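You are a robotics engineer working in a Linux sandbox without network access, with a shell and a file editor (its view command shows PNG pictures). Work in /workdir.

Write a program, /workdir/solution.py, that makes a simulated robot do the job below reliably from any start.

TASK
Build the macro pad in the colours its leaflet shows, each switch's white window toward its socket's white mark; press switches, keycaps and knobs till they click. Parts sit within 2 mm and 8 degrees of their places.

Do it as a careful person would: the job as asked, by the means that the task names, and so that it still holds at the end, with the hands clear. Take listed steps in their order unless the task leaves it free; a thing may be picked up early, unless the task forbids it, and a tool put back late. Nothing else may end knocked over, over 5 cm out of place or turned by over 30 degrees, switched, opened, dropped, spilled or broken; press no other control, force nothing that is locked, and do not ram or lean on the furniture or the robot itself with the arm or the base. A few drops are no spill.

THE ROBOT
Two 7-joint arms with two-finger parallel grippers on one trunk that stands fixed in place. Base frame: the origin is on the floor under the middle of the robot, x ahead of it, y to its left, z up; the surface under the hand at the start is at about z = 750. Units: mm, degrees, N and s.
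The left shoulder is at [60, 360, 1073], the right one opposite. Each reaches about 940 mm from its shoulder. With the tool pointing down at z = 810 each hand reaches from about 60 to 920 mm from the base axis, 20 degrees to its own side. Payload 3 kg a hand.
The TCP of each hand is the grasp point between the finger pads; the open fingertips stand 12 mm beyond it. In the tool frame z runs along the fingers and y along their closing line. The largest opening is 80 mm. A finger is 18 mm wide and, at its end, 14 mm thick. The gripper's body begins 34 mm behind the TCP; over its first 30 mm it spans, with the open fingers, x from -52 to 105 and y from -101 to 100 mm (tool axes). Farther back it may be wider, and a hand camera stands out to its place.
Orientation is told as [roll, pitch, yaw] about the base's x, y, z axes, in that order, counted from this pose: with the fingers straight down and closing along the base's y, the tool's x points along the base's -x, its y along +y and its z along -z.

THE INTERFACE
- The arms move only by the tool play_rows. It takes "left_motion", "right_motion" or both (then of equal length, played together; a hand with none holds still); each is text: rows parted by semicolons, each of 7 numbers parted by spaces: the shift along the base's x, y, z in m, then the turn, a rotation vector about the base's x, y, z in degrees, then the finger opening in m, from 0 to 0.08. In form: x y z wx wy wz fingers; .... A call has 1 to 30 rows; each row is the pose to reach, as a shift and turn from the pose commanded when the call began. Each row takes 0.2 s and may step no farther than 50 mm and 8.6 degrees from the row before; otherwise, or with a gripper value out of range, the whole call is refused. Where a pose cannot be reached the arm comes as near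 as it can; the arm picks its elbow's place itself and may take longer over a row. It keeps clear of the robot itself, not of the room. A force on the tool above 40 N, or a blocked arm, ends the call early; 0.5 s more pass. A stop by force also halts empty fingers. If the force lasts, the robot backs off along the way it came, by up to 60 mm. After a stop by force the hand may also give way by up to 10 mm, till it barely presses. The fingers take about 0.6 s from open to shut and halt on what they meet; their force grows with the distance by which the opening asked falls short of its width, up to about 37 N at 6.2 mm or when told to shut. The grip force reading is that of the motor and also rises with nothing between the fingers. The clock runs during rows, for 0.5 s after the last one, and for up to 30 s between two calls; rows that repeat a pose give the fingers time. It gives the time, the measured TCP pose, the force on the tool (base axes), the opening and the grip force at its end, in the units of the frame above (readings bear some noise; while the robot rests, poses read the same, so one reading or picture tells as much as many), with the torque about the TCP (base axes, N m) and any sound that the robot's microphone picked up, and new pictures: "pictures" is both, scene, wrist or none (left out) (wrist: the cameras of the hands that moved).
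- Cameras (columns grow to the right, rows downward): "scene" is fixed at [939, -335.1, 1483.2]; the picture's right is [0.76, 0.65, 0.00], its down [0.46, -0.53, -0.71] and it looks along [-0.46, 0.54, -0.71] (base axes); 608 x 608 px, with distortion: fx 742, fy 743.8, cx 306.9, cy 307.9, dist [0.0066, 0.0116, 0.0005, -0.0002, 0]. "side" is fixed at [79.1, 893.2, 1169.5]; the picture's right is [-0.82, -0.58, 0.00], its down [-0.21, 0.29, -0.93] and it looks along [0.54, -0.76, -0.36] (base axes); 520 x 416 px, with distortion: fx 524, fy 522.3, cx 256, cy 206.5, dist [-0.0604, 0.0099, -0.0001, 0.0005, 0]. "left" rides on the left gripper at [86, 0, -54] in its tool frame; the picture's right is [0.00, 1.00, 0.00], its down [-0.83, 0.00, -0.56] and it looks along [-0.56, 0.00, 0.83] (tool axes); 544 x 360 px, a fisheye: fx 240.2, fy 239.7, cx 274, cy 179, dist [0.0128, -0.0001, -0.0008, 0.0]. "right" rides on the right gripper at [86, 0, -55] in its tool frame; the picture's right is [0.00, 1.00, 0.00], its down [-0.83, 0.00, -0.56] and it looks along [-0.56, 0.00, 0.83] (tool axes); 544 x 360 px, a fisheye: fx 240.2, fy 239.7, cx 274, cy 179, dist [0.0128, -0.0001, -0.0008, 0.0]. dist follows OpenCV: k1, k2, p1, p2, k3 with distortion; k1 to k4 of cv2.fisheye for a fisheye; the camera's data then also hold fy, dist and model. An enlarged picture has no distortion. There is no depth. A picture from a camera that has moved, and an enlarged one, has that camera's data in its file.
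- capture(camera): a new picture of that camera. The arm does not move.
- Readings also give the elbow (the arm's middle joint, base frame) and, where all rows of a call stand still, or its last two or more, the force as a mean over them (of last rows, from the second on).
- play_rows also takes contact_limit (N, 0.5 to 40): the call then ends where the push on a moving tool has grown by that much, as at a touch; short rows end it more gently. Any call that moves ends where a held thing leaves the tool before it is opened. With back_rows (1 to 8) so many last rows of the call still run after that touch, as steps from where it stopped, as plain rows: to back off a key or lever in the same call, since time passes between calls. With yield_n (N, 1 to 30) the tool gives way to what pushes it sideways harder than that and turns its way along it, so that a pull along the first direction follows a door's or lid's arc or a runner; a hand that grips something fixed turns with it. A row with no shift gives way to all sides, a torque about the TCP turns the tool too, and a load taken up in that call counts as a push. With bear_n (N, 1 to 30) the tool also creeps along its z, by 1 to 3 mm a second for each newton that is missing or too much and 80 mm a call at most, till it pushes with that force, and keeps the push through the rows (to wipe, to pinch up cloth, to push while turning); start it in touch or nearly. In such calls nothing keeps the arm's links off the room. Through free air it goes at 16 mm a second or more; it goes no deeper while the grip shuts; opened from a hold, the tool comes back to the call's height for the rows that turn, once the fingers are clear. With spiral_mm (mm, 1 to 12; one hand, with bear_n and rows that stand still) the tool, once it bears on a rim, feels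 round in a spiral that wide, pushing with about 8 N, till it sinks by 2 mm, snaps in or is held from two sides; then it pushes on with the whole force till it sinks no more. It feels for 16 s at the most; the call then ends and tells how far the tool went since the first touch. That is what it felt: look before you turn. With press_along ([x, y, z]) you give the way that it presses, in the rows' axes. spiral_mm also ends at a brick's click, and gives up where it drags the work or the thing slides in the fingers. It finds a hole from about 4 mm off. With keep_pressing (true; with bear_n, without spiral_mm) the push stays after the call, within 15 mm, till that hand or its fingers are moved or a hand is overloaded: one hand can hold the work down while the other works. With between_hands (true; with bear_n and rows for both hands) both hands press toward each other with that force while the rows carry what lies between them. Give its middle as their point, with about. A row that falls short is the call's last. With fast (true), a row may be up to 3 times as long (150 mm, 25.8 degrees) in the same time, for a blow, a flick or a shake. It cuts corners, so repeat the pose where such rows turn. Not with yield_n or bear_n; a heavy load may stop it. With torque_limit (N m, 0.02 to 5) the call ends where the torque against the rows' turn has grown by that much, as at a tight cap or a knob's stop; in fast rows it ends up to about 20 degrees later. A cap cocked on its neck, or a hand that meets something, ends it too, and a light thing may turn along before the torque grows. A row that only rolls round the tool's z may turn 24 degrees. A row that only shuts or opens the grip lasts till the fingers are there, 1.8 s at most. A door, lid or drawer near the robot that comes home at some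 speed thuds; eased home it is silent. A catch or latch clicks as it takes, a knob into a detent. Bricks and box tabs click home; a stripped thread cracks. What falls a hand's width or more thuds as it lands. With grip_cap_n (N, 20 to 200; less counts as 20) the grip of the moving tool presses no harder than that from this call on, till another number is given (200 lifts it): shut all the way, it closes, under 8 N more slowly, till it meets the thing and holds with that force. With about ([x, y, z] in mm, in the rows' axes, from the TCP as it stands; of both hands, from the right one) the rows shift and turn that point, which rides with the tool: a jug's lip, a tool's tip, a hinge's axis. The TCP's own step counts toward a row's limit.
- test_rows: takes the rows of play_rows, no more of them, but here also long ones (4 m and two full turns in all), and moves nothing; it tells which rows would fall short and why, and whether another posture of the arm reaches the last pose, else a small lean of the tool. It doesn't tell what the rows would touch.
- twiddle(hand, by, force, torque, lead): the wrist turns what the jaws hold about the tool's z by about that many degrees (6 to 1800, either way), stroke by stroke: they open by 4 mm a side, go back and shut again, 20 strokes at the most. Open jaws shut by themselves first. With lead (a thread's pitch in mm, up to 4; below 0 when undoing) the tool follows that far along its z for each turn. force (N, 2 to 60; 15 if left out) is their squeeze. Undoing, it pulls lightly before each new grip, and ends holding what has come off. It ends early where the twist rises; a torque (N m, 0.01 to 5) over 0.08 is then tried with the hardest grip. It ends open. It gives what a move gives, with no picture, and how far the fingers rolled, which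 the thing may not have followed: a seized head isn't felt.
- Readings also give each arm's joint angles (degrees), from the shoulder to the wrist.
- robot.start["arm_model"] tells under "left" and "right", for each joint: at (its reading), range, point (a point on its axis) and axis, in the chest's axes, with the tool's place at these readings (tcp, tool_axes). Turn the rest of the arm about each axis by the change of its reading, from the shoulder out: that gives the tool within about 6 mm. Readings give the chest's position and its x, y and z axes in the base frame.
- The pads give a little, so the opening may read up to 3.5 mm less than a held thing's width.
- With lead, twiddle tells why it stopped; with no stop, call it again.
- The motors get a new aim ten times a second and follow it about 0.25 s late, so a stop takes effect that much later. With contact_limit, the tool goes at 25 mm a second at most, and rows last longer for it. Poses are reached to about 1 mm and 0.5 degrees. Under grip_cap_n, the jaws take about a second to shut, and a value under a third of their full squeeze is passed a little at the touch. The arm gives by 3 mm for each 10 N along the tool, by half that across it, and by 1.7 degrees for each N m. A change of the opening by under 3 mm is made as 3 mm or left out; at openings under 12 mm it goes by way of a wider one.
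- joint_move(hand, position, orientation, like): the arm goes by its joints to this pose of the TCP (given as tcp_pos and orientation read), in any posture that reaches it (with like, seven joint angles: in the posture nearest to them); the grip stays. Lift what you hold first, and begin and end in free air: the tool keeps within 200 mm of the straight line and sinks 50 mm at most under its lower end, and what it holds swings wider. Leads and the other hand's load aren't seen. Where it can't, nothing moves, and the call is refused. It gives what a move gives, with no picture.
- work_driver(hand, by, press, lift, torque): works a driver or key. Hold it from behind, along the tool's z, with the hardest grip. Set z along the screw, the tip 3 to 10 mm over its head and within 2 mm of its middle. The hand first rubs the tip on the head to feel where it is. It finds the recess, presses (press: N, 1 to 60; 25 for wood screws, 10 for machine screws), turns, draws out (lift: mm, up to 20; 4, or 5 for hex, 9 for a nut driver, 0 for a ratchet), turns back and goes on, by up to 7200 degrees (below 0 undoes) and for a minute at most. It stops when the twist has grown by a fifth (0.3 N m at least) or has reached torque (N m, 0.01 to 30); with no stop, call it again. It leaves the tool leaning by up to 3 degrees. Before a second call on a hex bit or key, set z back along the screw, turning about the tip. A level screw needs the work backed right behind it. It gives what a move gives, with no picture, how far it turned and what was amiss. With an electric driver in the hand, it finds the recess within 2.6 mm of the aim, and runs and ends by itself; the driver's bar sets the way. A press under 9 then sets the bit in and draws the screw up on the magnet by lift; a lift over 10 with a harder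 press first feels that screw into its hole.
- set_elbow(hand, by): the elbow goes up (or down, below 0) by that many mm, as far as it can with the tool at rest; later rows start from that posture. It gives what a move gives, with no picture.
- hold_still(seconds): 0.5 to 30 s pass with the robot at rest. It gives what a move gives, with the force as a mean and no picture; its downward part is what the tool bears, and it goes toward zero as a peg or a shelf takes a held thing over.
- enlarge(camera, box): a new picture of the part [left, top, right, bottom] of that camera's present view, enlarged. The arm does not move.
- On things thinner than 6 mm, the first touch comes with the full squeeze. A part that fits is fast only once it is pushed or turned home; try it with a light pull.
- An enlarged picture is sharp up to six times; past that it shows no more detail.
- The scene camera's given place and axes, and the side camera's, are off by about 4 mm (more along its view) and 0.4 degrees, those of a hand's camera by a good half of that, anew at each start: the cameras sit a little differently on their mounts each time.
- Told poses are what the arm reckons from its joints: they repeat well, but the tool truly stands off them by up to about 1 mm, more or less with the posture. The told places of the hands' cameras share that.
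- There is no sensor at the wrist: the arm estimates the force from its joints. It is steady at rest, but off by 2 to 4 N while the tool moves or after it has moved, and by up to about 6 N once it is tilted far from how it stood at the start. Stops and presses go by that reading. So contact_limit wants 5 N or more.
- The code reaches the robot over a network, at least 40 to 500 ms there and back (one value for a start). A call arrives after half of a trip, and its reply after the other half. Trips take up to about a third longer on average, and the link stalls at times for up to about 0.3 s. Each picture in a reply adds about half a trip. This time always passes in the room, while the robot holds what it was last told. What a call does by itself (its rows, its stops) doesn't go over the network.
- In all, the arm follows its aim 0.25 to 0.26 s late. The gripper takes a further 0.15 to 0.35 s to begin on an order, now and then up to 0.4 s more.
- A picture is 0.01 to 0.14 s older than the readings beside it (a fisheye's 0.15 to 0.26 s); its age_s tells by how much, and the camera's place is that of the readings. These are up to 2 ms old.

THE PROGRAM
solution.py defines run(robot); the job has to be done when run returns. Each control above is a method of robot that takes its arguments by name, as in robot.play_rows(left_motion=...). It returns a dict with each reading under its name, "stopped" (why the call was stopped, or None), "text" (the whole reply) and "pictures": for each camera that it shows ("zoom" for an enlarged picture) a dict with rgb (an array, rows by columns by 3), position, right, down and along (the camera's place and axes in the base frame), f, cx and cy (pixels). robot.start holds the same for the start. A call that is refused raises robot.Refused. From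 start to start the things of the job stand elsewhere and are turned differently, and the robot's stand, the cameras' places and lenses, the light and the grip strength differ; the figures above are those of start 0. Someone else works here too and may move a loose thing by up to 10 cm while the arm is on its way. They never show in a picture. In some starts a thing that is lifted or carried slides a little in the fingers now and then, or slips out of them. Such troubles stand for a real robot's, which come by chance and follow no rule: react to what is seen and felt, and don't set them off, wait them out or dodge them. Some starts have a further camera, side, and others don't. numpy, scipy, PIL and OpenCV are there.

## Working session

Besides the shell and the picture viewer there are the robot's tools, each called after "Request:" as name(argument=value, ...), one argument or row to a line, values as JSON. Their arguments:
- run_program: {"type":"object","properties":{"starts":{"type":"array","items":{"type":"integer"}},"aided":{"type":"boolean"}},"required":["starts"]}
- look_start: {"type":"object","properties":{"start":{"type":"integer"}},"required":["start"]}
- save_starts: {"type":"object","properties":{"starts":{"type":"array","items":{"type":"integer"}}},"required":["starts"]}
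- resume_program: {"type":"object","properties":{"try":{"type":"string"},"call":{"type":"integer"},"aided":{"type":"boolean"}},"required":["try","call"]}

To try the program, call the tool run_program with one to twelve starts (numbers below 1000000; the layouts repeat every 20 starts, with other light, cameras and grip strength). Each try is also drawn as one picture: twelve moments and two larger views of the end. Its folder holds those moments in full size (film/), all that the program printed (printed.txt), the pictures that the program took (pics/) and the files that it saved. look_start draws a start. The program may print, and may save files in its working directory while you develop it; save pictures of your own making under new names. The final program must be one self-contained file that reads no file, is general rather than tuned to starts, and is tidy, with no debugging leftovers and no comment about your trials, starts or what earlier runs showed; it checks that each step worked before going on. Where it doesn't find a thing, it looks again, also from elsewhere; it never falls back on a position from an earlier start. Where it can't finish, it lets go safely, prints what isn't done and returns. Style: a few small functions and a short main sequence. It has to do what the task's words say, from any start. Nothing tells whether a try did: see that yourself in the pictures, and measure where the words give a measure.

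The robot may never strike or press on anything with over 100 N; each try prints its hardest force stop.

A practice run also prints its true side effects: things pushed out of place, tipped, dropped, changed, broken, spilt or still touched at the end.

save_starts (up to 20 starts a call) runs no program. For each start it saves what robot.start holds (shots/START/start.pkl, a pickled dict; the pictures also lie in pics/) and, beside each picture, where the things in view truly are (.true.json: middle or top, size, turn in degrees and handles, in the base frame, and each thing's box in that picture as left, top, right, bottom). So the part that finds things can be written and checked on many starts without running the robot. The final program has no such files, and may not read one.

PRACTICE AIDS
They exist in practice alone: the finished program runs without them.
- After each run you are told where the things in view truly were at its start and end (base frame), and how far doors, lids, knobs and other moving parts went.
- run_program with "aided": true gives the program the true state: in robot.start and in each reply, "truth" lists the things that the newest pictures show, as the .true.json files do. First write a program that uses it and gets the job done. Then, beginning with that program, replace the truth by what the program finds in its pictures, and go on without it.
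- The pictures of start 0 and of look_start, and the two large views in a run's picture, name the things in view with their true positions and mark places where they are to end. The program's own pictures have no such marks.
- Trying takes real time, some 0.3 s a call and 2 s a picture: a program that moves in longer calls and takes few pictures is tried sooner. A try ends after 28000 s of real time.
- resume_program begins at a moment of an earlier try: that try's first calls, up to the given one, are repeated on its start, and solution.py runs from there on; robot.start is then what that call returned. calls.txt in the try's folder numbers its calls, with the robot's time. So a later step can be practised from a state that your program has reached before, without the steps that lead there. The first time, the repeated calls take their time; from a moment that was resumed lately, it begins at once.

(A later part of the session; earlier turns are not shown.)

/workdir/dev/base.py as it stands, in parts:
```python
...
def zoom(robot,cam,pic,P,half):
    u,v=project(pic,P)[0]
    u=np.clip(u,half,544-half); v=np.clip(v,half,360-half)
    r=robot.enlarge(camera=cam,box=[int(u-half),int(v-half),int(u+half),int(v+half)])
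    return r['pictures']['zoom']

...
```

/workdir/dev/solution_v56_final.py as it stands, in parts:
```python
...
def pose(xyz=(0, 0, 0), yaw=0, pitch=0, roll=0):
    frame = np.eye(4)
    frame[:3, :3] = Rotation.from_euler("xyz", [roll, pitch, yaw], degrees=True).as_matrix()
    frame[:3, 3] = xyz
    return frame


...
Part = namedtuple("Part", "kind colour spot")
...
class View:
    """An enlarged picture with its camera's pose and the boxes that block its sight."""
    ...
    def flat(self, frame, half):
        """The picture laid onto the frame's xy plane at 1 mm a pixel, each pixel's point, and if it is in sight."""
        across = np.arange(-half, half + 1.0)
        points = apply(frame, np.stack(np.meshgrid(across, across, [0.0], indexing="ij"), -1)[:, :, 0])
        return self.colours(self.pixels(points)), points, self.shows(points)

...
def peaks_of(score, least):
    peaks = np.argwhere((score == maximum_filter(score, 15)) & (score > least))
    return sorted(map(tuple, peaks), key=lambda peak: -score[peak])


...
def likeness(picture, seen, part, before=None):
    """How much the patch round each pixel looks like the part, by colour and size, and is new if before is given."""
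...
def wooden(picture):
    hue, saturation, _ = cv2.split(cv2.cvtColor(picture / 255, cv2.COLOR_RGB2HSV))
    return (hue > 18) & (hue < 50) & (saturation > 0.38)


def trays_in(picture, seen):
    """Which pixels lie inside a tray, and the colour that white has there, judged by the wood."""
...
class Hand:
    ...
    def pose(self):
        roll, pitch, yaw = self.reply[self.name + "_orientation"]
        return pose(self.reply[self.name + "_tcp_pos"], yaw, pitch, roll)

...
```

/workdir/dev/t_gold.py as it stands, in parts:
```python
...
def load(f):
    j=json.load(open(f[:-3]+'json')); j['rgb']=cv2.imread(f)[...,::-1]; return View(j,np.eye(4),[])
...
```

```bash
cd /workdir/dev && cat src/d_job.py
```

```text
# Getting ready

class Bench:
    """The two hands and what is known of the case, the leaflet and the table."""

    def __init__(self, robot):
        self.left, self.right = Hand(robot, "left"), Hand(robot, "right")
        self.hand, self.ready = self.left, []
        self.pad, self.sheet, self.first_surveys, self.last_spot = Pad(), None, [], {}

    def take(self, hand):
        (self.right if hand is self.left else self.left).park()
        self.hand = hand
        return hand

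    def nearest(self, *points):
        return self.take(min(self.ready, key=lambda hand: max(hand.distance(point) for point in points)))

    def clearance(self, frame):
        """The room between the gripper's body and the leaflet."""
        body = [[x, y * side, 34] for x, y in ((25, 100), (-25, 100), (52, 25), (-105, 25)) for side in (1, -1)]
        points = apply(between(self.sheet, frame), body)
        return np.where((points[:, 0] > -385) & (points[:, 0] < 85), points[:, 2], 100).min()

    def room(self):
        """The least clearance over the places of the case."""
        return min(max(self.clearance(self.pad.frame @ pose((*spot, 12), turn)) for turn in (0, 180))
                   for spot in SOCKETS + SHAFTS)

    def strain(self, hand, frame):
        """How awkward a pose is for the wrist and how near it comes to the leaflet."""
        twist, clearance = abs(hand.twist(frame)), self.clearance(frame)
        awkward = twist / 10 + 3 * max(twist - 135, 0) + 10 * max(4 - clearance, 0)
        return awkward + OUT_OF_RANGE * (twist > 157 or clearance < -15)


def survey(hand, spot):
    hand.travel(pose((*spot, 1030), 0, 20))
    return Survey(hand, spot, hand.look(box_corners(pose((*spot, PLATE)), 180, 180)))


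def find_pad(hand, pad):
    """Seeks the case from above; returns the survey that shows it."""
    known = [] if pad.frame is None else [pad.nominal()]
    for spot in [frame[:2, 3] for frame in known] + SEARCH_SPOTS + [(500, 20), (500, 220)]:
        overview = survey(hand, spot)
        frame, quality = best_of(fit([overview.view], pad, guess, [5, 5, 3, 0, 0, 4], (6, 4, 2, 1.2))
                                 for guess in known + pad.guesses(overview.view, spot))
        note("find_pad", frame, quality); show("find", overview.view, frame, pad)  #D
        if quality > 0.55:
            pad.frame = pose((*overview.view.at_height(frame[:3, 3], PLATE)[:2], PLATE), yaw_of(frame))
            return overview
    raise Stuck("the case is not to be seen")


def read_leaflet(bench):
    hand, (x, y) = bench.take(bench.left), bench.pad.frame[:2, 3]
    for back, aside in ((20, 0), (50, -60), (50, 60), (90, -130), (90, 130)):
        hand.travel(pose((x - back, y + aside, 930), 0, -30), opening=80)
        view = hand.look(box_corners(pose((x + 190, y + aside, 860)), 0, 240, -130, 130))
        bench.sheet = read_sheet(view, (x + 190, y, 860))
        parts = [] if bench.sheet is None else sheet_parts(view, bench.sheet)
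        if len(parts) == 2 * len(SOCKETS) + len(SHAFTS):
            return parts
    raise Stuck("the leaflet cannot be read")


def calibrate(hand, pad):
    """Learns how the hand's camera truly sits, from four views of the case; tells whether they agreed."""
    for _ in range(3):
        views, middle = [], apply(pad.frame, (-10, 0, 0))
        for yaw, pitch, ahead, up in ((45, 0, 0, 70), (0, 30, 20, 110), (0, -15, -40, 70), (-90, 0, 0, 70)):
            hand.travel(pose(middle, yaw * hand.side) @ pose((ahead, 0, up), 0, pitch), opening=80)
            views.append(hand.look(box_corners(pad.frame @ pose((-15, 0, 0)), 60, 42)))
        spread = [5, 5, 0.14, 0, 0, 3] + [4, 4, 4, 0.3, 0.3, 0.3]
        frame = fit(views, pad, pad.nominal(), spread, (7, 5, 3, 1.5, 0.8))[0]
        note("calibrate", hand.name, frame, fit(views, pad, frame, [0.1, 0.1, 0.1], (0.8,))[1], between(views[0].told, views[0].pose)[:3, 3])  #D
        if min(fit([view], pad, frame, [0.1, 0.1, 0.1], (0.8,))[1] for view in views) > 0.5:
            pad.frame, hand.correction = frame, between(views[0].told, views[0].pose)
            return True
        find_pad(hand, pad)
    return False


def ready_hands(bench):
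    for hand in (bench.right, bench.left):
        if hand.distance(bench.pad.frame[:3, 3]) < 740 and calibrate(bench.take(hand), bench.pad):
            bench.ready.append(hand)
    if not bench.ready:
        raise Stuck("the hands' cameras cannot measure the case")


def make_room(bench):
    """Draws the case a little nearer, by the fingertips behind it, so that the gripper clears the leaflet."""
    pad, hand = bench.pad, bench.nearest(bench.pad.frame[:3, 3])
    rim = apply(pad.frame, np.array(rectangle(0, 0, 0, 80, 47.5, 0, 40))[:, :3])
    behind = rim[np.abs(rim[:, 1] - pad.frame[1, 3]) < 16, 0].max() + 11
    hook = pose((behind, pad.frame[1, 3], PLATE + 7.5), pitch=-20)
    note("ROOM", bench.room(), bench.clearance(hook))  #D
    hand.travel(raised(hook, 14), opening=0)
    if hand.lower(hook[2, 3]) < 2:
        hand.move(pose((np.clip(bench.room() - 18, -48, 0), 0, 0)) @ hand.aim, step=4, contact_limit=25)


# Seeking

class Trail:
    """What helps to find a part again: surveys from before it was carried, and where and how it was set down."""

    def __init__(self):
        self.surveys, self.free_spot, self.up = {}, None, np.zeros(3)

    def near_free_spot(self, point):
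        return self.free_spot is not None and bool(np.linalg.norm(point - self.free_spot) < 80)


def in_trays(bench, part, spot):
    """Where the trays round the spot hold something like the part, the likeliest first."""
    now = survey(bench.nearest(spot), spot)
    picture, points, seen = now.view.flat(pose((*spot, PLATE + 13)), 200)
    inside, white = trays_in(picture, seen)
    now.hand.white = now.hand.white if white is None else white
    score = likeness(picture / now.hand.white, seen, part)
    note("sightings", part.colour, "trays", [(int(100 * score[p]), *map(int, points[p][:2])) for p in peaks_of(score, 0.05)[:6]])  #D
    return [Sighting(now, points[peak], True) for peak in peaks_of(score, 0.12)
            if inside[peak] and bench.clearance(pose(points[peak] + (45, 0, 55))) > 5][:4]


def newcomers(bench, part, surveys):
    """Takes the surveys again; returns where something like the part has appeared since, the likeliest first."""
    kind, ranked = part.kind, []
    for hand, spot, view in surveys:
        now = survey(bench.take(hand), spot)
        (before, _, was_seen), (picture, points, seen) = (one.flat(pose((*spot, RIM)), 200) for one in (view, now.view))
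        score = likeness(picture / hand.white, seen & was_seen, part, before / hand.white)
        keep_pair(before, picture, seen & was_seen, score, hand.white, part, spot)  #D
        for peak in peaks_of(score, 0.1):
            fitted = bench.pad.explains(now.view.at_height(points[peak], PLATE + kind.seat + kind.top / 2))
            ranked.append((score[peak] - fitted, Sighting(now, points[peak], False)))
    note("sightings", part.colour, "new", [(int(100 * s), *map(int, x.point[:2])) for s, x in sorted(ranked, key=lambda one: -one[0])[:6]]) if surveys else 0  #D
    return [sighting for _, sighting in sorted(ranked, key=lambda one: -one[0])[:4]]


def sightings(bench, part, trail):
    """Looks for the part along its trail, then in the trays, then wherever the table has changed."""
    for _ in range(2):
        yield from newcomers(bench, part, trail.surveys.values())
        for spot in [bench.last_spot.get(part.kind.name, SEARCH_SPOTS[1 if part.kind is SWITCH else 2])] + SEARCH_SPOTS:
            yield from in_trays(bench, part, spot)
        yield from newcomers(bench, part, bench.first_surveys)


def glance(bench, hand, part, point):
    """The part's pose if it stands upright at the point, else None, and the view of it."""
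    kind = part.kind
    hand.travel(pose(point + (45, 0, 55)), opening=kind.width + 25)
    view = hand.look(box_corners(pose(point), 36, 36))
    found, quality = rough_pose(view, kind, point)
    note("rough", found, quality); show("rough", view, found, kind.standing)  #D
    rival = rough_pose(view, KNOB, point)[1] + 0.04 if kind is KEYCAP else 0
    real = (quality > max(kind.least, rival) and shows_top(view, hand.white, found, part)
            and not bench.pad.explains(kind.middle(found)))
    note("REFUSED", hollow(view, found, kind), bench.pad.explains(kind.middle(found)), coloured(view, hand.white, found, part, 0.4)) if quality > 0.68 and not real else 0  #D
    return found if real else None, [view]


def study(bench, hand, part, sighting, up):
    """The part's pose, whichever way it lies, or None if it is not there, and three views of it."""
    kind, point, views = part.kind, sighting.point, []
    stands = [pose((*point[:2], TRAVEL + 15), yaw * hand.side) @ pose((35, 0, 0)) for yaw in (0, -80, 50)]
    lift = 2 * max(10 - min(map(bench.clearance, stands)), 0)
    for stand in stands:
        hand.travel(raised(stand, lift), opening=kind.width + 25)
        views.append(hand.look(box_corners(pose(point), 40, 40, -30, 5), bench.pad.blocks()))
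    ray = [sighting.survey.view.at_height(point, height) for height in range(TABLE + 5, TABLE + 48, 4)]
    found, quality = any_pose(views, hand.white, part, ray, up)
    note("LYING", pose(kind.middle(found)), quality, "tilt", np.degrees(np.arccos(min(found[2, 2], 1)))); show("lying", views[0], found, kind.lying); keep_study(ray, hand.white, part, bench.pad, found, up)  #D
    real = (quality > 0.42 and np.mean([contrast(view, found, kind.lying) for view in views]) > 0.18
            and not bench.pad.explains(kind.middle(found))
            and coloured(views[0], hand.white, found, part, 1.1 if kind is SWITCH else 0.4))
    note("REFUSED", False, bench.pad.explains(kind.middle(found)), coloured(views[0], hand.white, found, part, 1.1 if kind is SWITCH else 0.4)) if quality > 0.45 and not real else 0  #D
    return found if real else None, views


# Picking up

def choose_grasp(bench, hand, part, found, view):
    """The part's pose, turned to suit the best grasp, and the hand's pose relative to that; None if there is none."""
    options = [((found, None), -OUT_OF_RANGE)]
    for quarter in (0, 180) if part.kind is SWITCH else (0, 90, 180, 270):
        turned = found if part.kind is SWITCH else found @ pose(yaw=quarter)
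        grip = pose((0, 0, part.kind.grip), quarter if part.kind is SWITCH else 0)
        at_end = min(bench.strain(hand, bench.pad.place(part) @ pose(yaw=turn) @ grip) for turn in part.kind.turns)
        cost = at_end + bench.strain(hand, turned @ grip) + 200 * crowding(view, turned @ grip, part.kind)
        note("  option", quarter, cost, crowding(view, turned @ grip, part.kind), bench.clearance(turned @ grip))  #D
        options.append(((turned, grip), -cost))
    return best_of(options)[0]


def grasp_standing(bench, hand, part, found, view):
    """Takes a part that stands upright; returns its pose in the hand, or None."""
    kind = part.kind
    found, grip = choose_grasp(bench, hand, part, found, view)
    if grip is None:
        return None
    hand.travel(raised(found @ grip, max(26, PLATE + 25 - found[2, 3])))
    views = [view, hand.look(box_corners(found, 22, 22, -8, 24))]
    found, quality = fit_standing(views, kind, found, range(TABLE, TABLE + 45, 6))
    note("fine", found, quality); show("fine", views[1], found, kind.standing)  #D
    if quality < kind.least - 0.08 or contrast(views[1], found, kind.standing) < 0.12:
        return None
    if hand.straddle(found @ grip, kind.width + 3, kind.top + 6) > 2 or not hand.grip(kind.width):
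        return None
    held = between(hand.pose, found)
    note("held", held, hand.gap)  #D
    return pose((held[0, 3] * (kind is not KNOB), 0, held[2, 3]), yaw_of(grip))


def free_spot_in(overview):
    """The middle of the emptiest stretch of table in the survey."""
    middle = np.array([*overview.spot, TABLE])
    clutter = cv2.blur(edginess(overview.view, pose(middle), 200), (181, 181))
    shifts = [(x, y) for y in (0, -50, 50, -100, 100) for x in (0, -30)]
    note("free", np.array([100 * clutter[200 + x, 200 + y] for x, y in shifts]))  #D
    return middle + (*min(shifts, key=lambda shift: round(clutter[200 + shift[0], 200 + shift[1]], 2)), 0)


def span(kind, held):
    """How wide a part is between the fingers, given its pose in the hand."""
    return np.ptp(apply(held, np.vstack(kind.lying.solids))[:, 1])


def skew(kind, held):
    """How far the fingers are from closing squarely on two sides of the part."""
    return 3 * abs(span(kind, held) - kind.width) + 40 * abs(held[1, 2])


def righting(held):
    """The lean of the hand that brings the part nearest to upright."""
    return np.clip(-lean_of(held), *LEANS)


def obstruction(obstacles, grasp, width, top):
    """How much the obstacles keep the fingers from reaching 8 mm below the part's top."""
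    along, across, _ = np.abs(apply(np.linalg.inv(grasp), obstacles)).T
    shortfalls = []
    for margin in (-2, 0, 2, 4):
        beyond = across - width / 2 - 17 - margin
        floors = (obstacles[:, 2] - (beyond > 0) * (20 + beyond)) * (along < 9 + margin) * (across > width / 2 + 2)
        shortfalls.append(np.clip(np.partition(floors, -10)[-10] + 8 - top, 0, 12))
    return np.mean(shortfalls)


def lying_grasps(bench, hand, kind, found, obstacles, may_lean):
    """Hand poses that take a fallen part, the best first."""
    middle, options = kind.middle(found), {}
    lowest = max(apply(found, np.vstack(kind.lying.solids))[:, 2].min(), TABLE)
    square = min(range(180), key=lambda yaw: skew(kind, between(pose(middle, yaw), found)))
    for yaw in range(0, 360, 15):
        level = pose(middle, square + yaw)
        leaning = np.clip(np.mean(LEANS) + lean_of(between(level, found)) / 2, *LEANS)
        asides = (0, 3, -3, 6, -6) + (9, -9, 11, -11) * (yaw % 90 == 0 and kind is not KNOB)
        for pitch, aside in [(leaning, 0)] * may_lean + [(0, aside) for aside in asides]:
            grasp = level @ pose(pitch=pitch) @ pose((aside, 0, 8))
            grasp[2, 3] = max(grasp[2, 3], lowest + (16.8 if pitch else 13.5))
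            held, toward_trays = between(grasp, found), grasp[0, 2] > 0.35
            cost = (bench.strain(hand, grasp) + skew(kind, held) + 2 * abs(aside) + 40 * toward_trays
                    + abs(lean_of(held) + righting(held)) / 3
                    + 6 * obstruction(obstacles, grasp, span(kind, held), kind.summit(found)))
            if cost < OUT_OF_RANGE:
                options.setdefault((yaw % 180, pitch, aside if yaw < 180 else -aside), []).append((grasp, -cost))
    note("plans", [(*map(int, k), int(-best_of(v)[1])) for k, v in sorted(options.items(), key=lambda kv: -best_of(kv[1])[1])[:6]])  #D
    return [grasp for grasp, _ in sorted(map(best_of, options.values()), key=lambda option: -option[1])]


def drag_free(bench, hand, kind, found, obstacles):
    """Sets the shut fingertips on a part that the open fingers cannot get round, and draws it toward the open."""
    walls = obstacles[obstacles[:, 2] > kind.summit(found) - 3, :2]
    top, ways = np.array([*kind.middle(found)[:2], kind.summit(found) + FINGERTIP]), ring(1, 1, 0, 4)

    def cramp(frame, points, wanted):
        rooms = np.linalg.norm(apply(frame, points)[:, None, :2] - walls, axis=2).min(1, initial=wanted)
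        return bench.strain(hand, frame) + 5 * ((wanted - rooms) ** 2).sum()

    way = min(ways[ways[:, 0] < 0.5], key=lambda way: cramp(pose(top + 24 * way), np.outer((0, -6, -12, -18), way), 25))
    sole = box_corners(pose(), 6, 11)[::2]
    tips = min((pose(top + far * shift, yaw) for far in (5, 8, 11) for shift in ways for yaw in range(0, 360, 15)),
               key=lambda tips: cramp(tips, sole, 7) + 8 * np.linalg.norm(tips[:3, 3] - top))
    note("DRAG", tips, way, bench.strain(hand, tips))  #D
    if bench.strain(hand, tips) < OUT_OF_RANGE:
        hand.travel(raised(tips, TRAVEL - top[2]), opening=0)
        if hand.lower(top[2] - 8, step=3) < 12:
            hand.move(raised(hand.aim, -3), step=1.5)
            hand.move(pose(24 * way) @ hand.aim, step=3, contact_limit=16)


def stand_aside(hand, kind, found, trail):
    """Draws the part just gripped out to where the fingers came down, and sets it on the free spot, more upright."""
    held, outward = between(hand.pose, found), hand.pose[:2, 3] - kind.middle(found)[:2]
    note("TURN", hand.pose, righting(held))  #D
    for shift in ((*outward, 1), (0, 0, 30)):
        hand.move(pose(shift) @ hand.aim, step=4, contact_limit=10)
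    hand.set_down(pose(trail.free_spot + (0, 0, 15), -55 * hand.side, righting(held)))
    trail.up = (hand.pose @ held)[:3, 2]


def turn_up(bench, hand, kind, found, views, trail):
    """Moves a fallen or hemmed-in part to a free spot and turns it toward upright, or at least drags it free."""
    middle = kind.middle(found)
    if not trail.near_free_spot(middle):
        front = survey(hand, FRONT_SPOT)
        trail.surveys.setdefault("front", front)
        trail.free_spot = free_spot_in(front)
    obstacles = relief(views, bench.pad, middle)
    for grasp in lying_grasps(bench, hand, kind, found, obstacles, trail.near_free_spot(middle))[:4]:
        width, height = span(kind, between(grasp, found)), TRAVEL - grasp[2, 3]
        hand.travel(raised(grasp, height), width + 6)
        short = hand.straddle(grasp, width + 6, height)
        if short < 2 or hand.pose[2, 3] - FINGERTIP < kind.summit(found) - 2.5:
            hand.move(raised(hand.aim, min(short, 1)), rest=0)
            if hand.grip(width, 0.4 * width, force=20):
                stand_aside(hand, kind, found, trail)
            elif short >= 2:
                break
            return
    drag_free(bench, hand, kind, found, obstacles)


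def pick(bench, part, trail):
    """Takes the part and returns its pose in the hand, or only works it toward upright and returns None."""
    for sighting in sightings(bench, part, trail):
        hand = bench.nearest(sighting.point, bench.pad.place(part)[:3, 3])
        found, views = (glance(bench, hand, part, sighting.point) if sighting.in_tray
                        else study(bench, hand, part, sighting, trail.up))
        if found is not None and sighting.in_tray:
            trail.surveys["tray"], bench.last_spot[part.kind.name] = sighting.survey, sighting.point[:2] - (20, 0)
        if found is not None and found[2, 2] > UPRIGHT:
            held = grasp_standing(bench, hand, part, found, views[0])
            if held is not None:
                return held
            found, views = study(bench, hand, part, sighting, trail.up)
        if found is not None:
            turn_up(bench, hand, part.kind, found, views, trail)
            return None
    raise Stuck(f"the {part.colour} {part.kind.name} is not to be found")


# Fitting

def track_pad(hand, pad, blocks):
    """Measures the case anew from where the hand is; tells whether it was still there."""
    view = hand.look(box_corners(pad.frame, 80, 48), pad.blocks() + blocks)
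    frame, quality = fit([view], pad, pad.nominal(), [4, 4, 0.5, 0, 0, 3], (5, 3, 1.5, 0.8))
    note("track", frame, quality); show("track", view, frame, pad)  #D
    if quality > 0.55:
        pad.frame = frame
    return quality > 0.55


def pose_in_hand(hand, kind, held, trusted):
    """Measures how the part sits in the fingers, where it may have slid; else keeps its pose if trusted, or None."""
    view = hand.look(box_corners(hand.pose @ held, 16, 16, -6, 14))
    fits = [fit([view], kind.standing, raised(hand.pose @ held, -slide), [0.3, 0.3, 1, 0, 0.7], (1.2, 0.8))
            for slide in (0, 1.5, 3, 4.5, 6)]
    frame, quality = max(fits, key=lambda result: result[1] + 4 * contrast(view, result[0], kind.standing))
    note("in hand", between(held, between(hand.pose, frame)), quality, hand.gap); show("held", view, frame, kind.standing)  #D
    if quality > 0.58:
        return between(hand.pose, frame)
    return held if trusted else None


def seat_pose(bench, hand, part, held):
    poses = [bench.pad.place(part) @ pose(yaw=turn) @ np.linalg.inv(held) for turn in part.kind.turns]
    return min(poses, key=lambda frame: bench.strain(hand, frame))


def feel_in(hand, kind, seat):
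    """Lowers the part into its seat. Where it meets the rim, it lifts and tries a little to the other side."""
    hand.settle(raised(seat, hand.pose[2, 3] - seat[2, 3]))
    for most in np.linspace(*kind.caught, 5):
        above = hand.lower(seat[2, 3] - 3) - 3
        miss = (hand.pose - seat)[:2, 3]
        note("TOUCH", kind.name, above, between(seat, hand.pose), hand.gap)  #D
        if np.linalg.norm(miss) > 3 or not -2 < above < 13 or not hand.holds(kind.width):
            return False
        if above < most or hand.pose[2, 3] < PLATE + FINGERTIP + 0.8:
            return True
        hand.move(raised(hand.aim, 3), step=3)
        hand.settle(pose((*-0.6 * miss / (np.linalg.norm(miss) + 1e-6), hand.pose[2, 3] - seat[2, 3])) @ seat)
    return False


def insert(bench, hand, part, held):
    """Carries the part to its place and sets it in; tells whether it went in."""
    kind, trusted = part.kind, part.kind is not SWITCH
    for _ in range(4):
        hand.travel(raised(seat_pose(bench, hand, part, held), 44 - kind.seat))
        if not hand.holds(kind.width):
            note("DROP", part.colour, kind.name, hand.pose)  #D
            return False
        if not track_pad(hand, bench.pad, [kind.block(hand.pose @ held)]):
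            find_pad(hand, bench.pad)
            if bench.room() < -5 or bench.strain(hand, seat_pose(bench, hand, part, held)) > OUT_OF_RANGE:
                return False
            continue
        hand.move(raised(seat_pose(bench, hand, part, held), kind.entry + 9), step=5, rest=2, contact_limit=10)
        measured, hand.clicked = pose_in_hand(hand, kind, held, trusted), False
        if measured is None:
            return False
        if feel_in(hand, kind, seat_pose(bench, hand, part, measured)):
            return True
        trusted = False
    return False


def press(hand, pad, part):
    """Lets go of the part and pushes on its top with the shut fingers; tells whether it clicked home."""
    top = pose(pad.place(part)[:3, 3] + (0, 0, part.kind.crown + FINGERTIP), yaw_of(hand.aim))
    hand.release()
    hand.move(raised(top, 9), step=10, rest=0)
    hand.move(opening=0, rest=0)
    on_top = abs(hand.lower(top[2, 3] - 14, 14, step=1.5) - 15) < 4.5
    note("PRESS", part.kind.name, 14, hand.clicked, hand.pose[2, 3] - top[2, 3])  #D
    for force in (22, 27, 30):
        if on_top and not hand.clicked:
            hand.move(rest=5, bear_n=force)
            note("PRESS", part.kind.name, force, hand.clicked, hand.pose[2, 3] - top[2, 3])  #D
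    if on_top and not hand.clicked:
        hand.move(raised(hand.aim, -3.5), step=0.5, rest=4)
        note("PRESS", part.kind.name, 36, hand.clicked, hand.pose[2, 3] - top[2, 3])  #D
    hand.move(raised(hand.aim, 34), step=17, rest=0)
    return on_top and hand.clicked


def sits(hand, pad, part):
    """Whether a picture shows the part home at its place."""
    place = pad.place(part)
    hand.move(pose(place[:3, 3] + (0, 0, 40), yaw_of(hand.aim)), opening=30, step=12, rest=3)
    view = hand.look(box_corners(place, 20, 20, 0, 12), pad.blocks())
    frame, quality = fit([view], part.kind.standing, place, [0.3, 0.6, 2, 0, 0, 3], (3, 1.5, 0.8))
    note("SITS", part.kind.name, between(place, frame), quality); show("sits", view, frame, part.kind.standing)  #D
    return quality > 0.6 and np.abs(between(place, frame)[:2, 3]).max() < 1.3 and abs((frame - place)[2, 3]) < 0.7


def fit_part(bench, part, hand, held):
    """Fits the part that the hand has just taken, or puts it back; tells whether it is home."""
    origin = hand.aim
    try:
        return insert(bench, hand, part, held) and (press(hand, bench.pad, part) or sits(hand, bench.pad, part))
    finally:
        if hand.loaded:
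            hand.set_down(origin)


def install(bench, part):
    trail = Trail()
    for _ in range(14):
        note("=====", part.colour, part.kind.name, part.spot); dump(bench, part, trail)  #D
        overview = find_pad(bench.hand, bench.pad)
        if bench.room() < 0:
            make_room(bench)
            overview = find_pad(bench.hand, bench.pad)
        held = pick(bench, part, trail)
        if held is not None:
            trail.surveys["case"] = overview
            if fit_part(bench, part, bench.hand, held):
                bench.pad.parts.append(part)
                return
    raise Stuck(f"the {part.colour} {part.kind.name} could not be fitted")


def run(robot):
    bench, parts = Bench(robot), []
    try:
        find_pad(bench.take(bench.left), bench.pad)
        parts = read_leaflet(bench)
        ready_hands(bench)
        bench.first_surveys = [survey(bench.nearest(spot), spot) for spot in SEARCH_SPOTS + [FRONT_SPOT]]
        _ALL[:] = parts  #D
        for part in parts:
            install(bench, part)
        print("The macro pad is built.")
    except (Stuck, robot.Refused) as trouble:
        missing = [f"{part.colour} {part.kind.name}" for part in parts if part not in bench.pad.parts]
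        print(f"Not finished: {trouble}. Still to fit: {', '.join(missing) or 'all parts'}.")
    final_look(bench)  #D
    bench.left.park()
    bench.right.park()
```

```bash
cd /workdir/dev && cat src/z_debug.py && cat odd.py && cat endv.py && ls ../runs | tail -15 && ls ../runs/046_start251 && cat ../runs/046_start251/pics/553_zoom.json
```

```text
import os, pickle, time
np.set_printoptions(suppress=True, linewidth=250, precision=2)
_LOG = []; _N = [0, 0]
def _f(a):
    if isinstance(a, np.ndarray) and a.shape == (4, 4):
        r = Rotation.from_matrix(a[:3, :3]).as_euler("xyz", degrees=True)
        return "[%.2f %.2f %.2f|r%.1f p%.1f y%.1f]" % (*a[:3, 3], *r)
    if isinstance(a, (float, np.floating)): return "%.2f" % a
    return str(a)
def note(*a):
    if not _LOG: _LOG.append(open("log.txt", "w"))
    print("#%d" % _N[1], *[_f(x) for x in a], file=_LOG[0], flush=True)
def log_move(h, target, options):
    r = h.reply
    extra = [l[:110] for l in r["text"].split("\n") if l and not l.startswith(("left_", "right_", "chest", "t:", "left j", "right j", "stops so", "truth"))]
    note("   .", h.name[0], "t%.0f" % r["t"], h.pose, "err", (h.pose - target)[:3, 3], "gap", h.gap, "F", r[h.name + "_force"], options or "", extra or "")
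def show(tag, v, frame, model):
    im = np.clip(v.rgb, 0, 255).astype(np.uint8).copy(); E = model.edges(between(frame, v.pose)[:3, 3])
    P, F, N, ok = find_edges(v, frame, E, .8); q = v.pixels(apply(frame, P)) if len(P) else []
    for a, b, n, o in zip(q, F, N, ok):
        t = np.array([n[1], -n[0]]); t = t / np.linalg.norm(t) * 4; good = o and abs((a - b) @ n) < .35
        cv2.line(im, tuple(np.int32((a - t) * 16)), tuple(np.int32((a + t) * 16)), (0, 255, 0) if good else (255, 0, 255), 1, cv2.LINE_AA, 4)
    name = "%03d_%s" % (_N[1], tag); cv2.putText(im, name, (5, 15), 0, .5, (255, 255, 0))
    cv2.imwrite("o" + name + ".jpg", im[..., ::-1])
    pickle.dump(frame, open("f" + name + ".pkl", "wb"))
def keep(v, h):
    v.number = _N[1]
    pickle.dump(dict(rgb=cv2.imencode(".jpg", v.rgb[..., ::-1].astype(np.uint8), [1, 97, cv2.IMWRITE_JPEG_SAMPLING_FACTOR, cv2.IMWRITE_JPEG_SAMPLING_FACTOR_444])[1], focal=v.focal, centre=v.centre, told=v.told, pose=v.pose, blocks=v.blocks, hand=h.pose, gap=h.gap, name=h.name, truth=_T[0]), open("v%03d.pkl" % _N[1], "wb"))
_T = [None]; _ALL = []
def dump(b, part, trail):
    plain = lambda p: (p.kind.name, str(p.colour), p.spot); sv = lambda s: (s.hand.name, tuple(map(float, s.spot)), s.view.number)
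    pickle.dump(dict(frame=b.pad.frame, done=[plain(p) for p in b.pad.parts], todo=[plain(p) for p in _ALL[_ALL.index(part):]], all=[plain(p) for p in _ALL], sheet=b.sheet, last=b.last_spot, hand=b.hand.name,
                     first=[sv(s) for s in b.first_surveys], trail=({k: sv(s) for k, s in trail.surveys.items()}, trail.free_spot, trail.up),
                     ready=[h.name for h in b.ready], hands={h.name: (h.correction, h.white, h.opening, h.aim) for h in (b.left, b.right)}), open("s%03d.pkl" % _N[1], "wb"))
def keep_pair(before, picture, seen, score, white, part, spot):
    im = np.hstack([before, picture, np.clip(score * 500, 0, 255)[..., None] + 60 * ~seen[..., None] * np.array([1, 0, 0])])
    cv2.imwrite("o%03d_pair.jpg" % _N[1], np.clip(im, 0, 255).astype(np.uint8)[..., ::-1])
def keep_study(ray, white, part, pad, found, up):
    plain = lambda p: (p.kind.name, str(p.colour), p.spot)
    pickle.dump(dict(ray=ray, white=white, part=plain(part), frame=pad.frame, done=[plain(p) for p in pad.parts], found=found, up=up), open("y%03d.pkl" % _N[1], "wb"))
    note("TRUTH", [(t["name"][:12], t["centre"], t.get("tilt"), t["yaw"]) for t in _T[0] or [] if part.colour in t["name"] and part.kind.name in t["name"] and np.linalg.norm(np.array(t["centre"][:2]) - ray[5][:2]) < 40])
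def final_look(b):
    if b.pad.frame is None: return
    h = b.take(b.left); m = b.pad.frame[:3, 3]
    h.travel(pose(m + (10, 0, 110), 0, 10), opening=80); v = h.look(box_corners(b.pad.frame, 85, 55)); cv2.imwrite("final.jpg", v.rgb[..., ::-1].astype(np.uint8))
_run = run
def run(robot):
    first = dict(robot.start)
    if "left" not in first["pictures"] or "right" not in first["pictures"]:
        first["pictures"] = {n: robot.capture(camera=n)["pictures"][n] for n in ("left", "right")}
    class Proxy:
        start, Refused = first, robot.Refused
        def __getattr__(self, name):
            def call(**k):
                _N[1] += 1
                r = getattr(robot, name)(**k); _T[0] = r.get("truth") or _T[0]
                return r
            return call
    _T.append(robot.start.get('truth') or []); _run(Proxy())
import cv2,glob,json,sys,numpy as np
# odd.py size cols RUN_startN:a:b ...
z,cols=int(sys.argv[1]),int(sys.argv[2]); out=[]
for arg in sys.argv[3:]:
    s,a,b=arg.split(':'); fs=sorted(glob.glob(f'/workdir/runs/{s}/pics/*zoom.png'),key=lambda f:int(f.split('/')[-1].split('_')[0]))
    for f in fs[int(a):int(b)]:
        im=cv2.imread(f); k=z/max(im.shape[:2]); im=cv2.resize(im,None,fx=k,fy=k,interpolation=cv2.INTER_AREA)
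        t=np.zeros((z,z,3),np.uint8); t[:im.shape[0],:im.shape[1]]=im[:z,:z]; cv2.putText(t,f"{s[-3:]}:{f.split('/')[-1].split('_')[0]}",(3,14),0,.45,(0,255,255)); out.append(t)
out+=[np.zeros((z,z,3),np.uint8)]*(-len(out)%cols)
cv2.imwrite('m.png',np.vstack([np.hstack(out[i:i+cols]) for i in range(0,len(out),cols)]))
import cv2,glob,json,sys,numpy as np
tiles=[]
for d in sorted(glob.glob(f'/workdir/runs/{sys.argv[1]}_start*')):
    fs=sorted(glob.glob(d+'/pics/*zoom.png'),key=lambda f:int(f.split('/')[-1].split('_')[0]))
    im=cv2.imread(fs[-2]); k=min(400/im.shape[1],300/im.shape[0]); im=cv2.resize(im,None,fx=k,fy=k,interpolation=cv2.INTER_AREA)
    t=np.zeros((300,400,3),np.uint8); t[:im.shape[0],:im.shape[1]]=im; t=np.uint8(255*(t/255)**.75); cv2.putText(t,d[-3:],(5,18),0,.6,(0,255,255)); tiles.append(t)
    # one letter a picture, by the camera's height and lean
    out=''
    for f in fs:
        j=json.load(open(f[:-3]+'json')); z=j['position'][2]
        out+='S' if z>1050 else 'L' if 891<z<896 and 0 else '.' 
    print(d[-3:],out)
cv2.imwrite('m.png',np.vstack([np.hstack(tiles[i:i+4]) for i in range(0,12,4)]))
T=[]
for d in sorted(glob.glob(f'/workdir/runs/{sys.argv[1]}_start*')):
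    im=cv2.imread(sorted(glob.glob(d+'/film/*.png'))[-1])[100:330,200:440]; im=np.uint8(255*(im/255)**.75); im=cv2.resize(im,None,fx=1.7,fy=1.7,interpolation=cv2.INTER_CUBIC); cv2.putText(im,d[-3:],(5,18),0,.6,(0,255,255)); T.append(im)
cv2.imwrite('m2.png',np.vstack([np.hstack(T[i:i+4]) for i in range(0,12,4)]))
043_start236
044_start236
045_start236
046_start244
046_start245
046_start246
046_start247
046_start248
046_start249
046_start250
046_start251
046_start252
046_start253
046_start254
046_start255
calls.txt
film
film.png
pics
printed.txt
solution.py
{"position": [496.9, -171.2, 1109.8], "right": [-0.0065, 1.0, 0.0018], "down": [0.9714, 0.0059, 0.2376], "along": [0.2376, 0.0033, -0.9714], "f": 451.6, "cx": 270.5, "cy": 331.4, "age_s": 0.201}
```

View /workdir/runs/046_start251/pics/553_zoom.png

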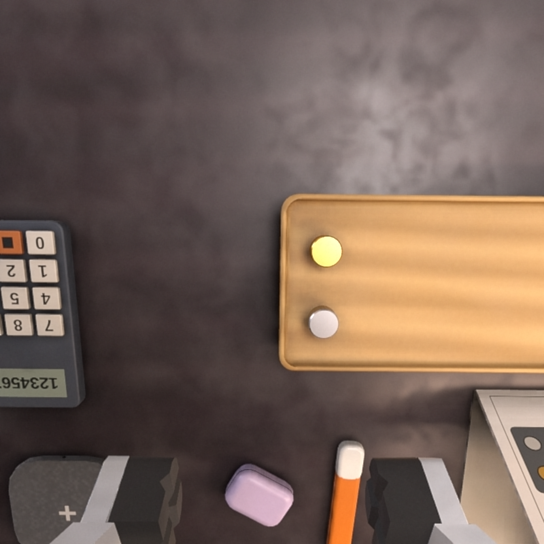

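```bash
cd /workdir/dev && python endv.py 046 && cat ../runs/046_start247/printed.txt | head && grep -n -i "thud\|left the\|force" ../runs/046_start247/calls.txt | head; head -5 ../runs/046_start247/calls.txt | cut -c1-200
```

```text
244 S.........SSSSSS....SS....SS....SS....SS....SS....SS....SS....SS....SS....SS....SS....SS....SS....SS....SS....SS....SS....
245 S.....SSSSSS....SS....SS....SS....SS....SS....SS....SS....SS....SS....SS....SS....SS....SS....SS....SS....SS....SS....
246 S.........SSSSSS....SS....SS....SS....SS....SS....SS....SS....SS....SS....SS....SS....SS....SS....SS....SS....SS....SS....
247 S.........SSSSSS....SS....SSSS....SS....SSSS....SSSS....SSSS....SS....SSS...SSSSS............S....SSSSS....SS....SS....SS....SS....SSSS....SSSS....SS....SS....SS....SS....SS....SS....SS....SS....SS........SS....
248 S.........SSSSSS....SS....SS....SS....SS....SS....SS....SS....SSSS....SS....SS....SS....SS....SS....SS....SS....SS....SS....SS....
249 S.........SSSSSS....SS..SSS...SSSSS......SSSS...SSSS......SS....SS....SS....SS....SS....SS....SS....SS....SS....SS....SS....SS....SS....SS....SS....SS....
250 S.........SSSSSS....SS....SS....SS....SS....SS....SS....SS....SS....SS....SS....SS....SS....SS....SS....SS....SS....SS....
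251 S.........SSSSSS....SS....SS....SS....SS....SS....SS....SS....SS..S....SS....SS....SS....SS....SS....SS....SS....SSSSSSSSS............SSSSSSSS............
252 S.........SSSSSS....SS....SS....SS....SS....SS....SS....SS....SS....SS....SS....SS....SS.....S....SS....SS....SS....SS....SS....
253 S.........SSSSSS....SS....SS....SS....SS....SS....SS....SS....SS....SS....SS....SS....SS....SS....SS....SS....SS....SS....
254 S.........SSSSSSS....SS....SS....SS....SS....SS....SS....SS....SS....SS....SS....SS....SS....SS....SS....SS..SSS....SS....SS....
255 S.........SSSSSS....SS....SS....SS....SS....SS....SS....SS....SS....SS....SS....SS....SS....SS....SS....SS....SS....SS....
The macro pad is built.
1 2.4 s play_rows
2 4.3 s play_rows
3 4.4 s enlarge
4 7.9 s play_rows
5 8.0 s enlarge
```

```bash
cd /workdir/dev && python odd.py 330 4 046_start247:26:30 046_start247:40:44 046_start248:62:66
```

```text
(no output)
```

View /workdir/dev/m.png

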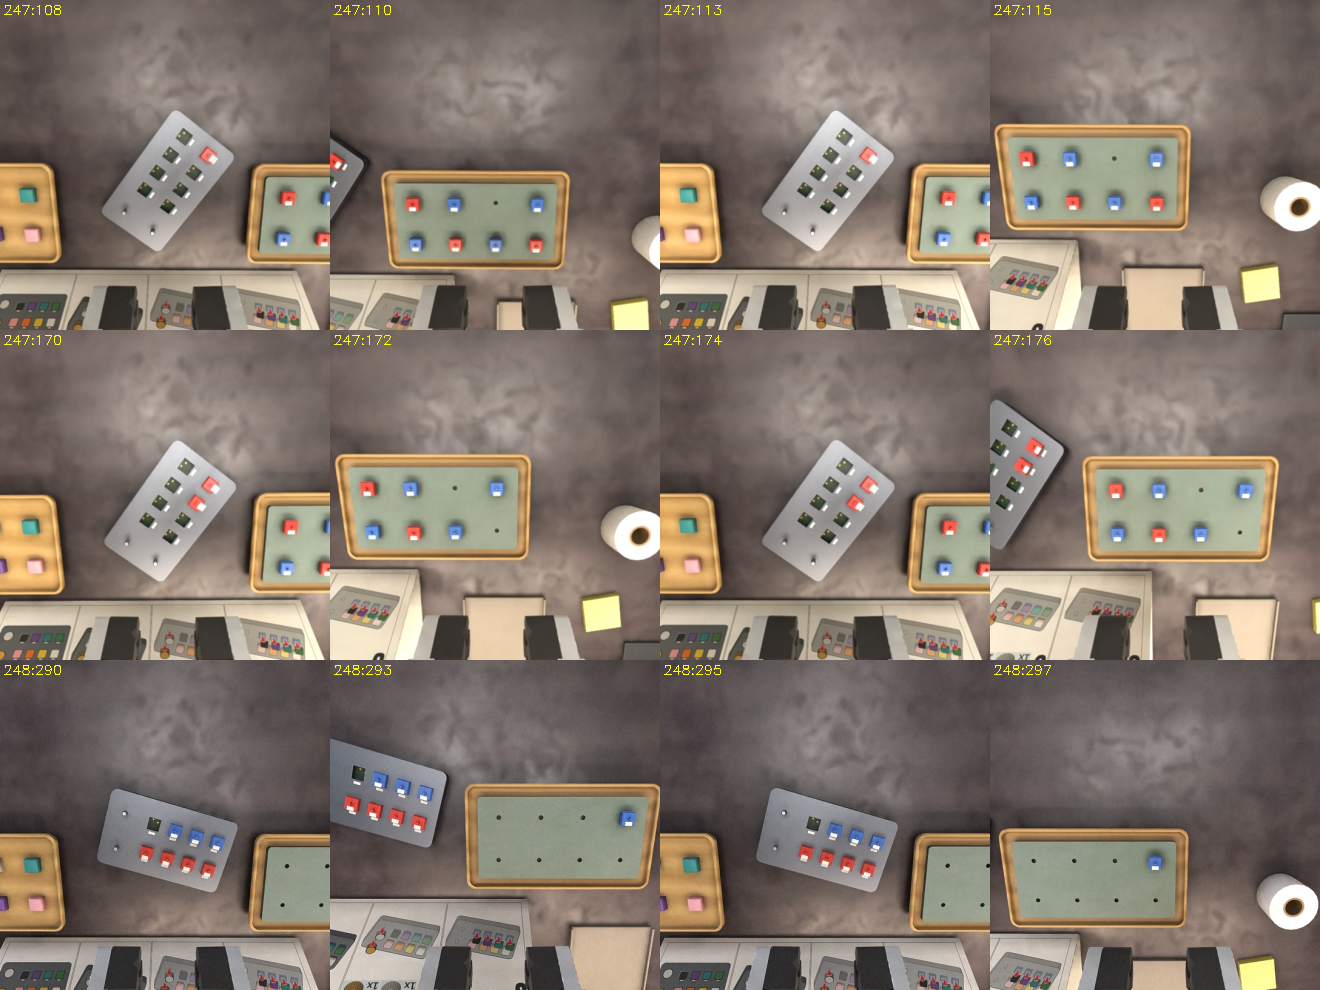

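```bash
cd /workdir/dev && cat > t_tray.py <<'EOF'
import sys, json, cv2, numpy as np, importlib.util
spec=importlib.util.spec_from_file_location('S',sys.argv[1]); S=importlib.util.module_from_spec(spec); spec.loader.exec_module(S)
def view(f):
    j=json.load(open(f+'.json')); j['rgb']=cv2.imread(f+'.png')[...,::-1]; return S.View(j,np.eye(4),[]),j
rows=[]
for arg in sys.argv[2:]:
    run,n,kind,col=arg.split(':'); v,j=view(f'/workdir/runs/{run}/pics/{int(n):03d}_zoom')
    spot=(j['position'][0]+63,j['position'][1]+1)
    pic,pts,seen=v.flat(S.pose((*spot,S.PLATE+13)),200)
    inside,white=S.trays_in(pic,seen)
    part=S.Part(getattr(S,kind),col,(0,0))
    print(arg,np.round(spot),white)
    w=white if white is not None else np.full(3,260.)
    try: sc=S.likeness(pic/w,seen,part)
    except TypeError: sc=S.likeness(pic,w,seen,part)
    print([(round(float(sc[p]),2),*map(int,pts[p][:2]),int(inside[p])) for p in S.peaks_of(sc,.05)[:6]])
    g=lambda a: np.repeat(np.uint8(np.clip(a,0,1)*255)[...,None],3,2)
    rows.append(np.hstack([np.uint8(pic)[...,::-1],g(S.wooden(pic)&seen),g(inside*.3+sc)]))
cv2.imwrite('m.png',np.vstack(rows))
EOF
python t_tray.py solution_v56_final.py 046_start247:110:SWITCH:red 046_start247:172:SWITCH:red 046_start248:293:SWITCH:blue
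```

```text
046_start247:110:SWITCH:red [500. 382.] [225.6276984  226.47999731 225.96204603]
[(0.68, 576, 434, 1), (0.67, 575, 331, 1), (0.54, 521, 279, 1), (0.24, 471, 194, 0), (0.09, 683, 248, 0), (0.08, 685, 258, 0)]
046_start247:172:SWITCH:red [555. 433.] [250.53453947 253.87931034 262.58445946]
[(0.65, 574, 328, 1), (0.54, 519, 277, 1), (0.08, 686, 279, 0), (0.08, 678, 244, 0)]
046_start248:293:SWITCH:blue [553. 229.] [207.95384457 205.10253906 214.00179476]
[(0.69, 494, 146, 0), (0.59, 486, 120, 0), (0.48, 479, 94, 0), (0.46, 522, 385, 1), (0.06, 683, 122, 0)]
```

View /workdir/dev/m.png

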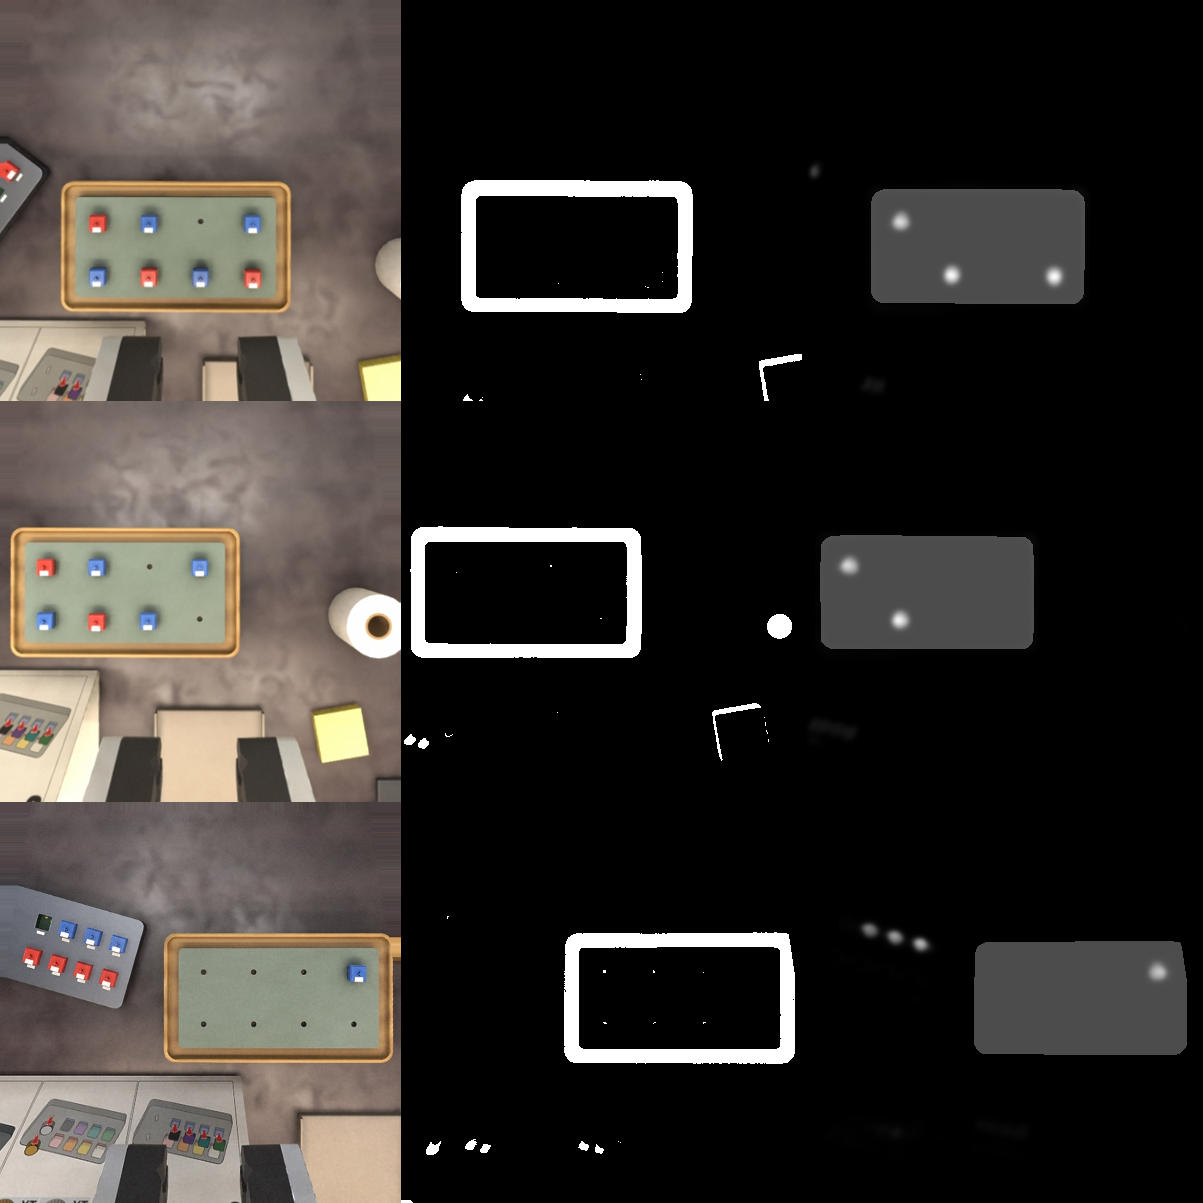

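```bash
cd /workdir/dev && python - <<'EOF'
import glob,json
for run,a,b in (('046_start247',60,215),('046_start248',255,310)):
    fs=sorted(glob.glob(f'/workdir/runs/{run}/pics/*zoom.json'),key=lambda f:int(f.split('/')[-1].split('_')[0]))
    print(run, ' | '.join(f"{n}:{[round(x) for x in json.load(open(f))['position']]}" for f in fs if a<=(n:=int(f.split('/')[-1].split('_')[0]))<=b))
EOF
sed -n 100,120p ../runs/046_start247/calls.txt | tr '\n' ';'
```

```text
046_start247 63:[404, 238, 882] | 65:[403, 238, 853] | 78:[446, 135, 1110] | 80:[438, 382, 1111] | 83:[535, 431, 896] | 86:[574, 516, 878] | 96:[428, 221, 882] | 98:[427, 221, 854] | 108:[446, 135, 1109] | 110:[437, 381, 1110] | 113:[445, 135, 1110] | 115:[492, 430, 1110] | 117:[534, 431, 895] | 121:[575, 517, 877] | 128:[426, 220, 882] | 130:[425, 220, 853] | 141:[447, 135, 1110] | 144:[493, 431, 1111] | 146:[532, 329, 895] | 149:[573, 416, 878] | 158:[448, 204, 882] | 161:[447, 204, 853] | 170:[447, 136, 1110] | 172:[492, 432, 1110] | 174:[446, 135, 1110] | 176:[490, 330, 1110] | 179:[478, 281, 895] | 182:[522, 366, 877] | 190:[448, 205, 881] | 192:[448, 205, 851] | 201:[446, 136, 1110] | 203:[490, 330, 1110] | 205:[446, 136, 1110] | 207:[436, 281, 1110] | 210:[480, 281, 896] | 213:[522, 367, 878]
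046_start248 263:[433, 81, 1111] | 266:[491, 228, 1111] | 268:[480, 384, 896] | 271:[523, 466, 878] | 280:[494, 145, 882] | 282:[494, 146, 852] | 290:[430, 81, 1110] | 293:[490, 228, 1110] | 295:[431, 81, 1110] | 297:[438, 383, 1111] | 299:[480, 379, 895] | 302:[523, 465, 878] | 309:[494, 145, 883]
100 165.2 s play_rows;101 166.8 s play_rows;102 167.9 s play_rows;103 170.3 s play_rows;104 170.5 s enlarge;105 172.8 s play_rows;106 173.0 s enlarge;107 174.1 s play_rows;108 175.2 s play_rows;109 177.7 s play_rows;110 179.3 s play_rows;111 180.4 s play_rows;112 181.6 s play_rows;113 184.4 s play_rows;114 185.7 s play_rows;115 187.9 s play_rows;116 188.1 s enlarge;117 191.7 s play_rows;118 191.8 s enlarge;119 194.5 s play_rows;120 194.6 s enlarge;
```

```bash
cd /workdir/dev && python - <<'EOF'
import glob,json,cv2,numpy as np
out=[];z=220
for run in ('046_start247','046_start248'):
    fs=sorted(glob.glob(f'/workdir/runs/{run}/pics/*zoom.json'),key=lambda f:int(f.split('/')[-1].split('_')[0]))
    J=[json.load(open(f)) for f in fs]
    for i,(f,j) in enumerate(zip(fs,J)):
        if i and np.hypot(*(np.subtract(j['position'],J[i-1]['position'])[:2]))<6 and j['position'][2]<870:
            back=i+4<len(J) and all(k['position'][2]>1050 for k in J[i+1:i+5])
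            if run.endswith('248') and not back: continue
            im=cv2.imread(f[:-4]+'png'); k=z/max(im.shape[:2]); im=cv2.resize(im,None,fx=k,fy=k,interpolation=cv2.INTER_AREA)
            t=np.zeros((z,z,3),np.uint8); t[:im.shape[0],:im.shape[1]]=im[:z,:z]; cv2.putText(t,f"{run[-3:]}:{f.split('/')[-1].split('_')[0]} z{j['position'][2]:.0f}{' BACK' if back else ''}",(3,14),0,.45,(0,255,255)); out.append(t)
cols=7;out+=[np.zeros((z,z,3),np.uint8)]*(-len(out)%cols)
cv2.imwrite('m.png',np.vstack([np.hstack(out[i:i+cols]) for i in range(0,len(out),cols)]))
EOF
```

```text
(no output)
```

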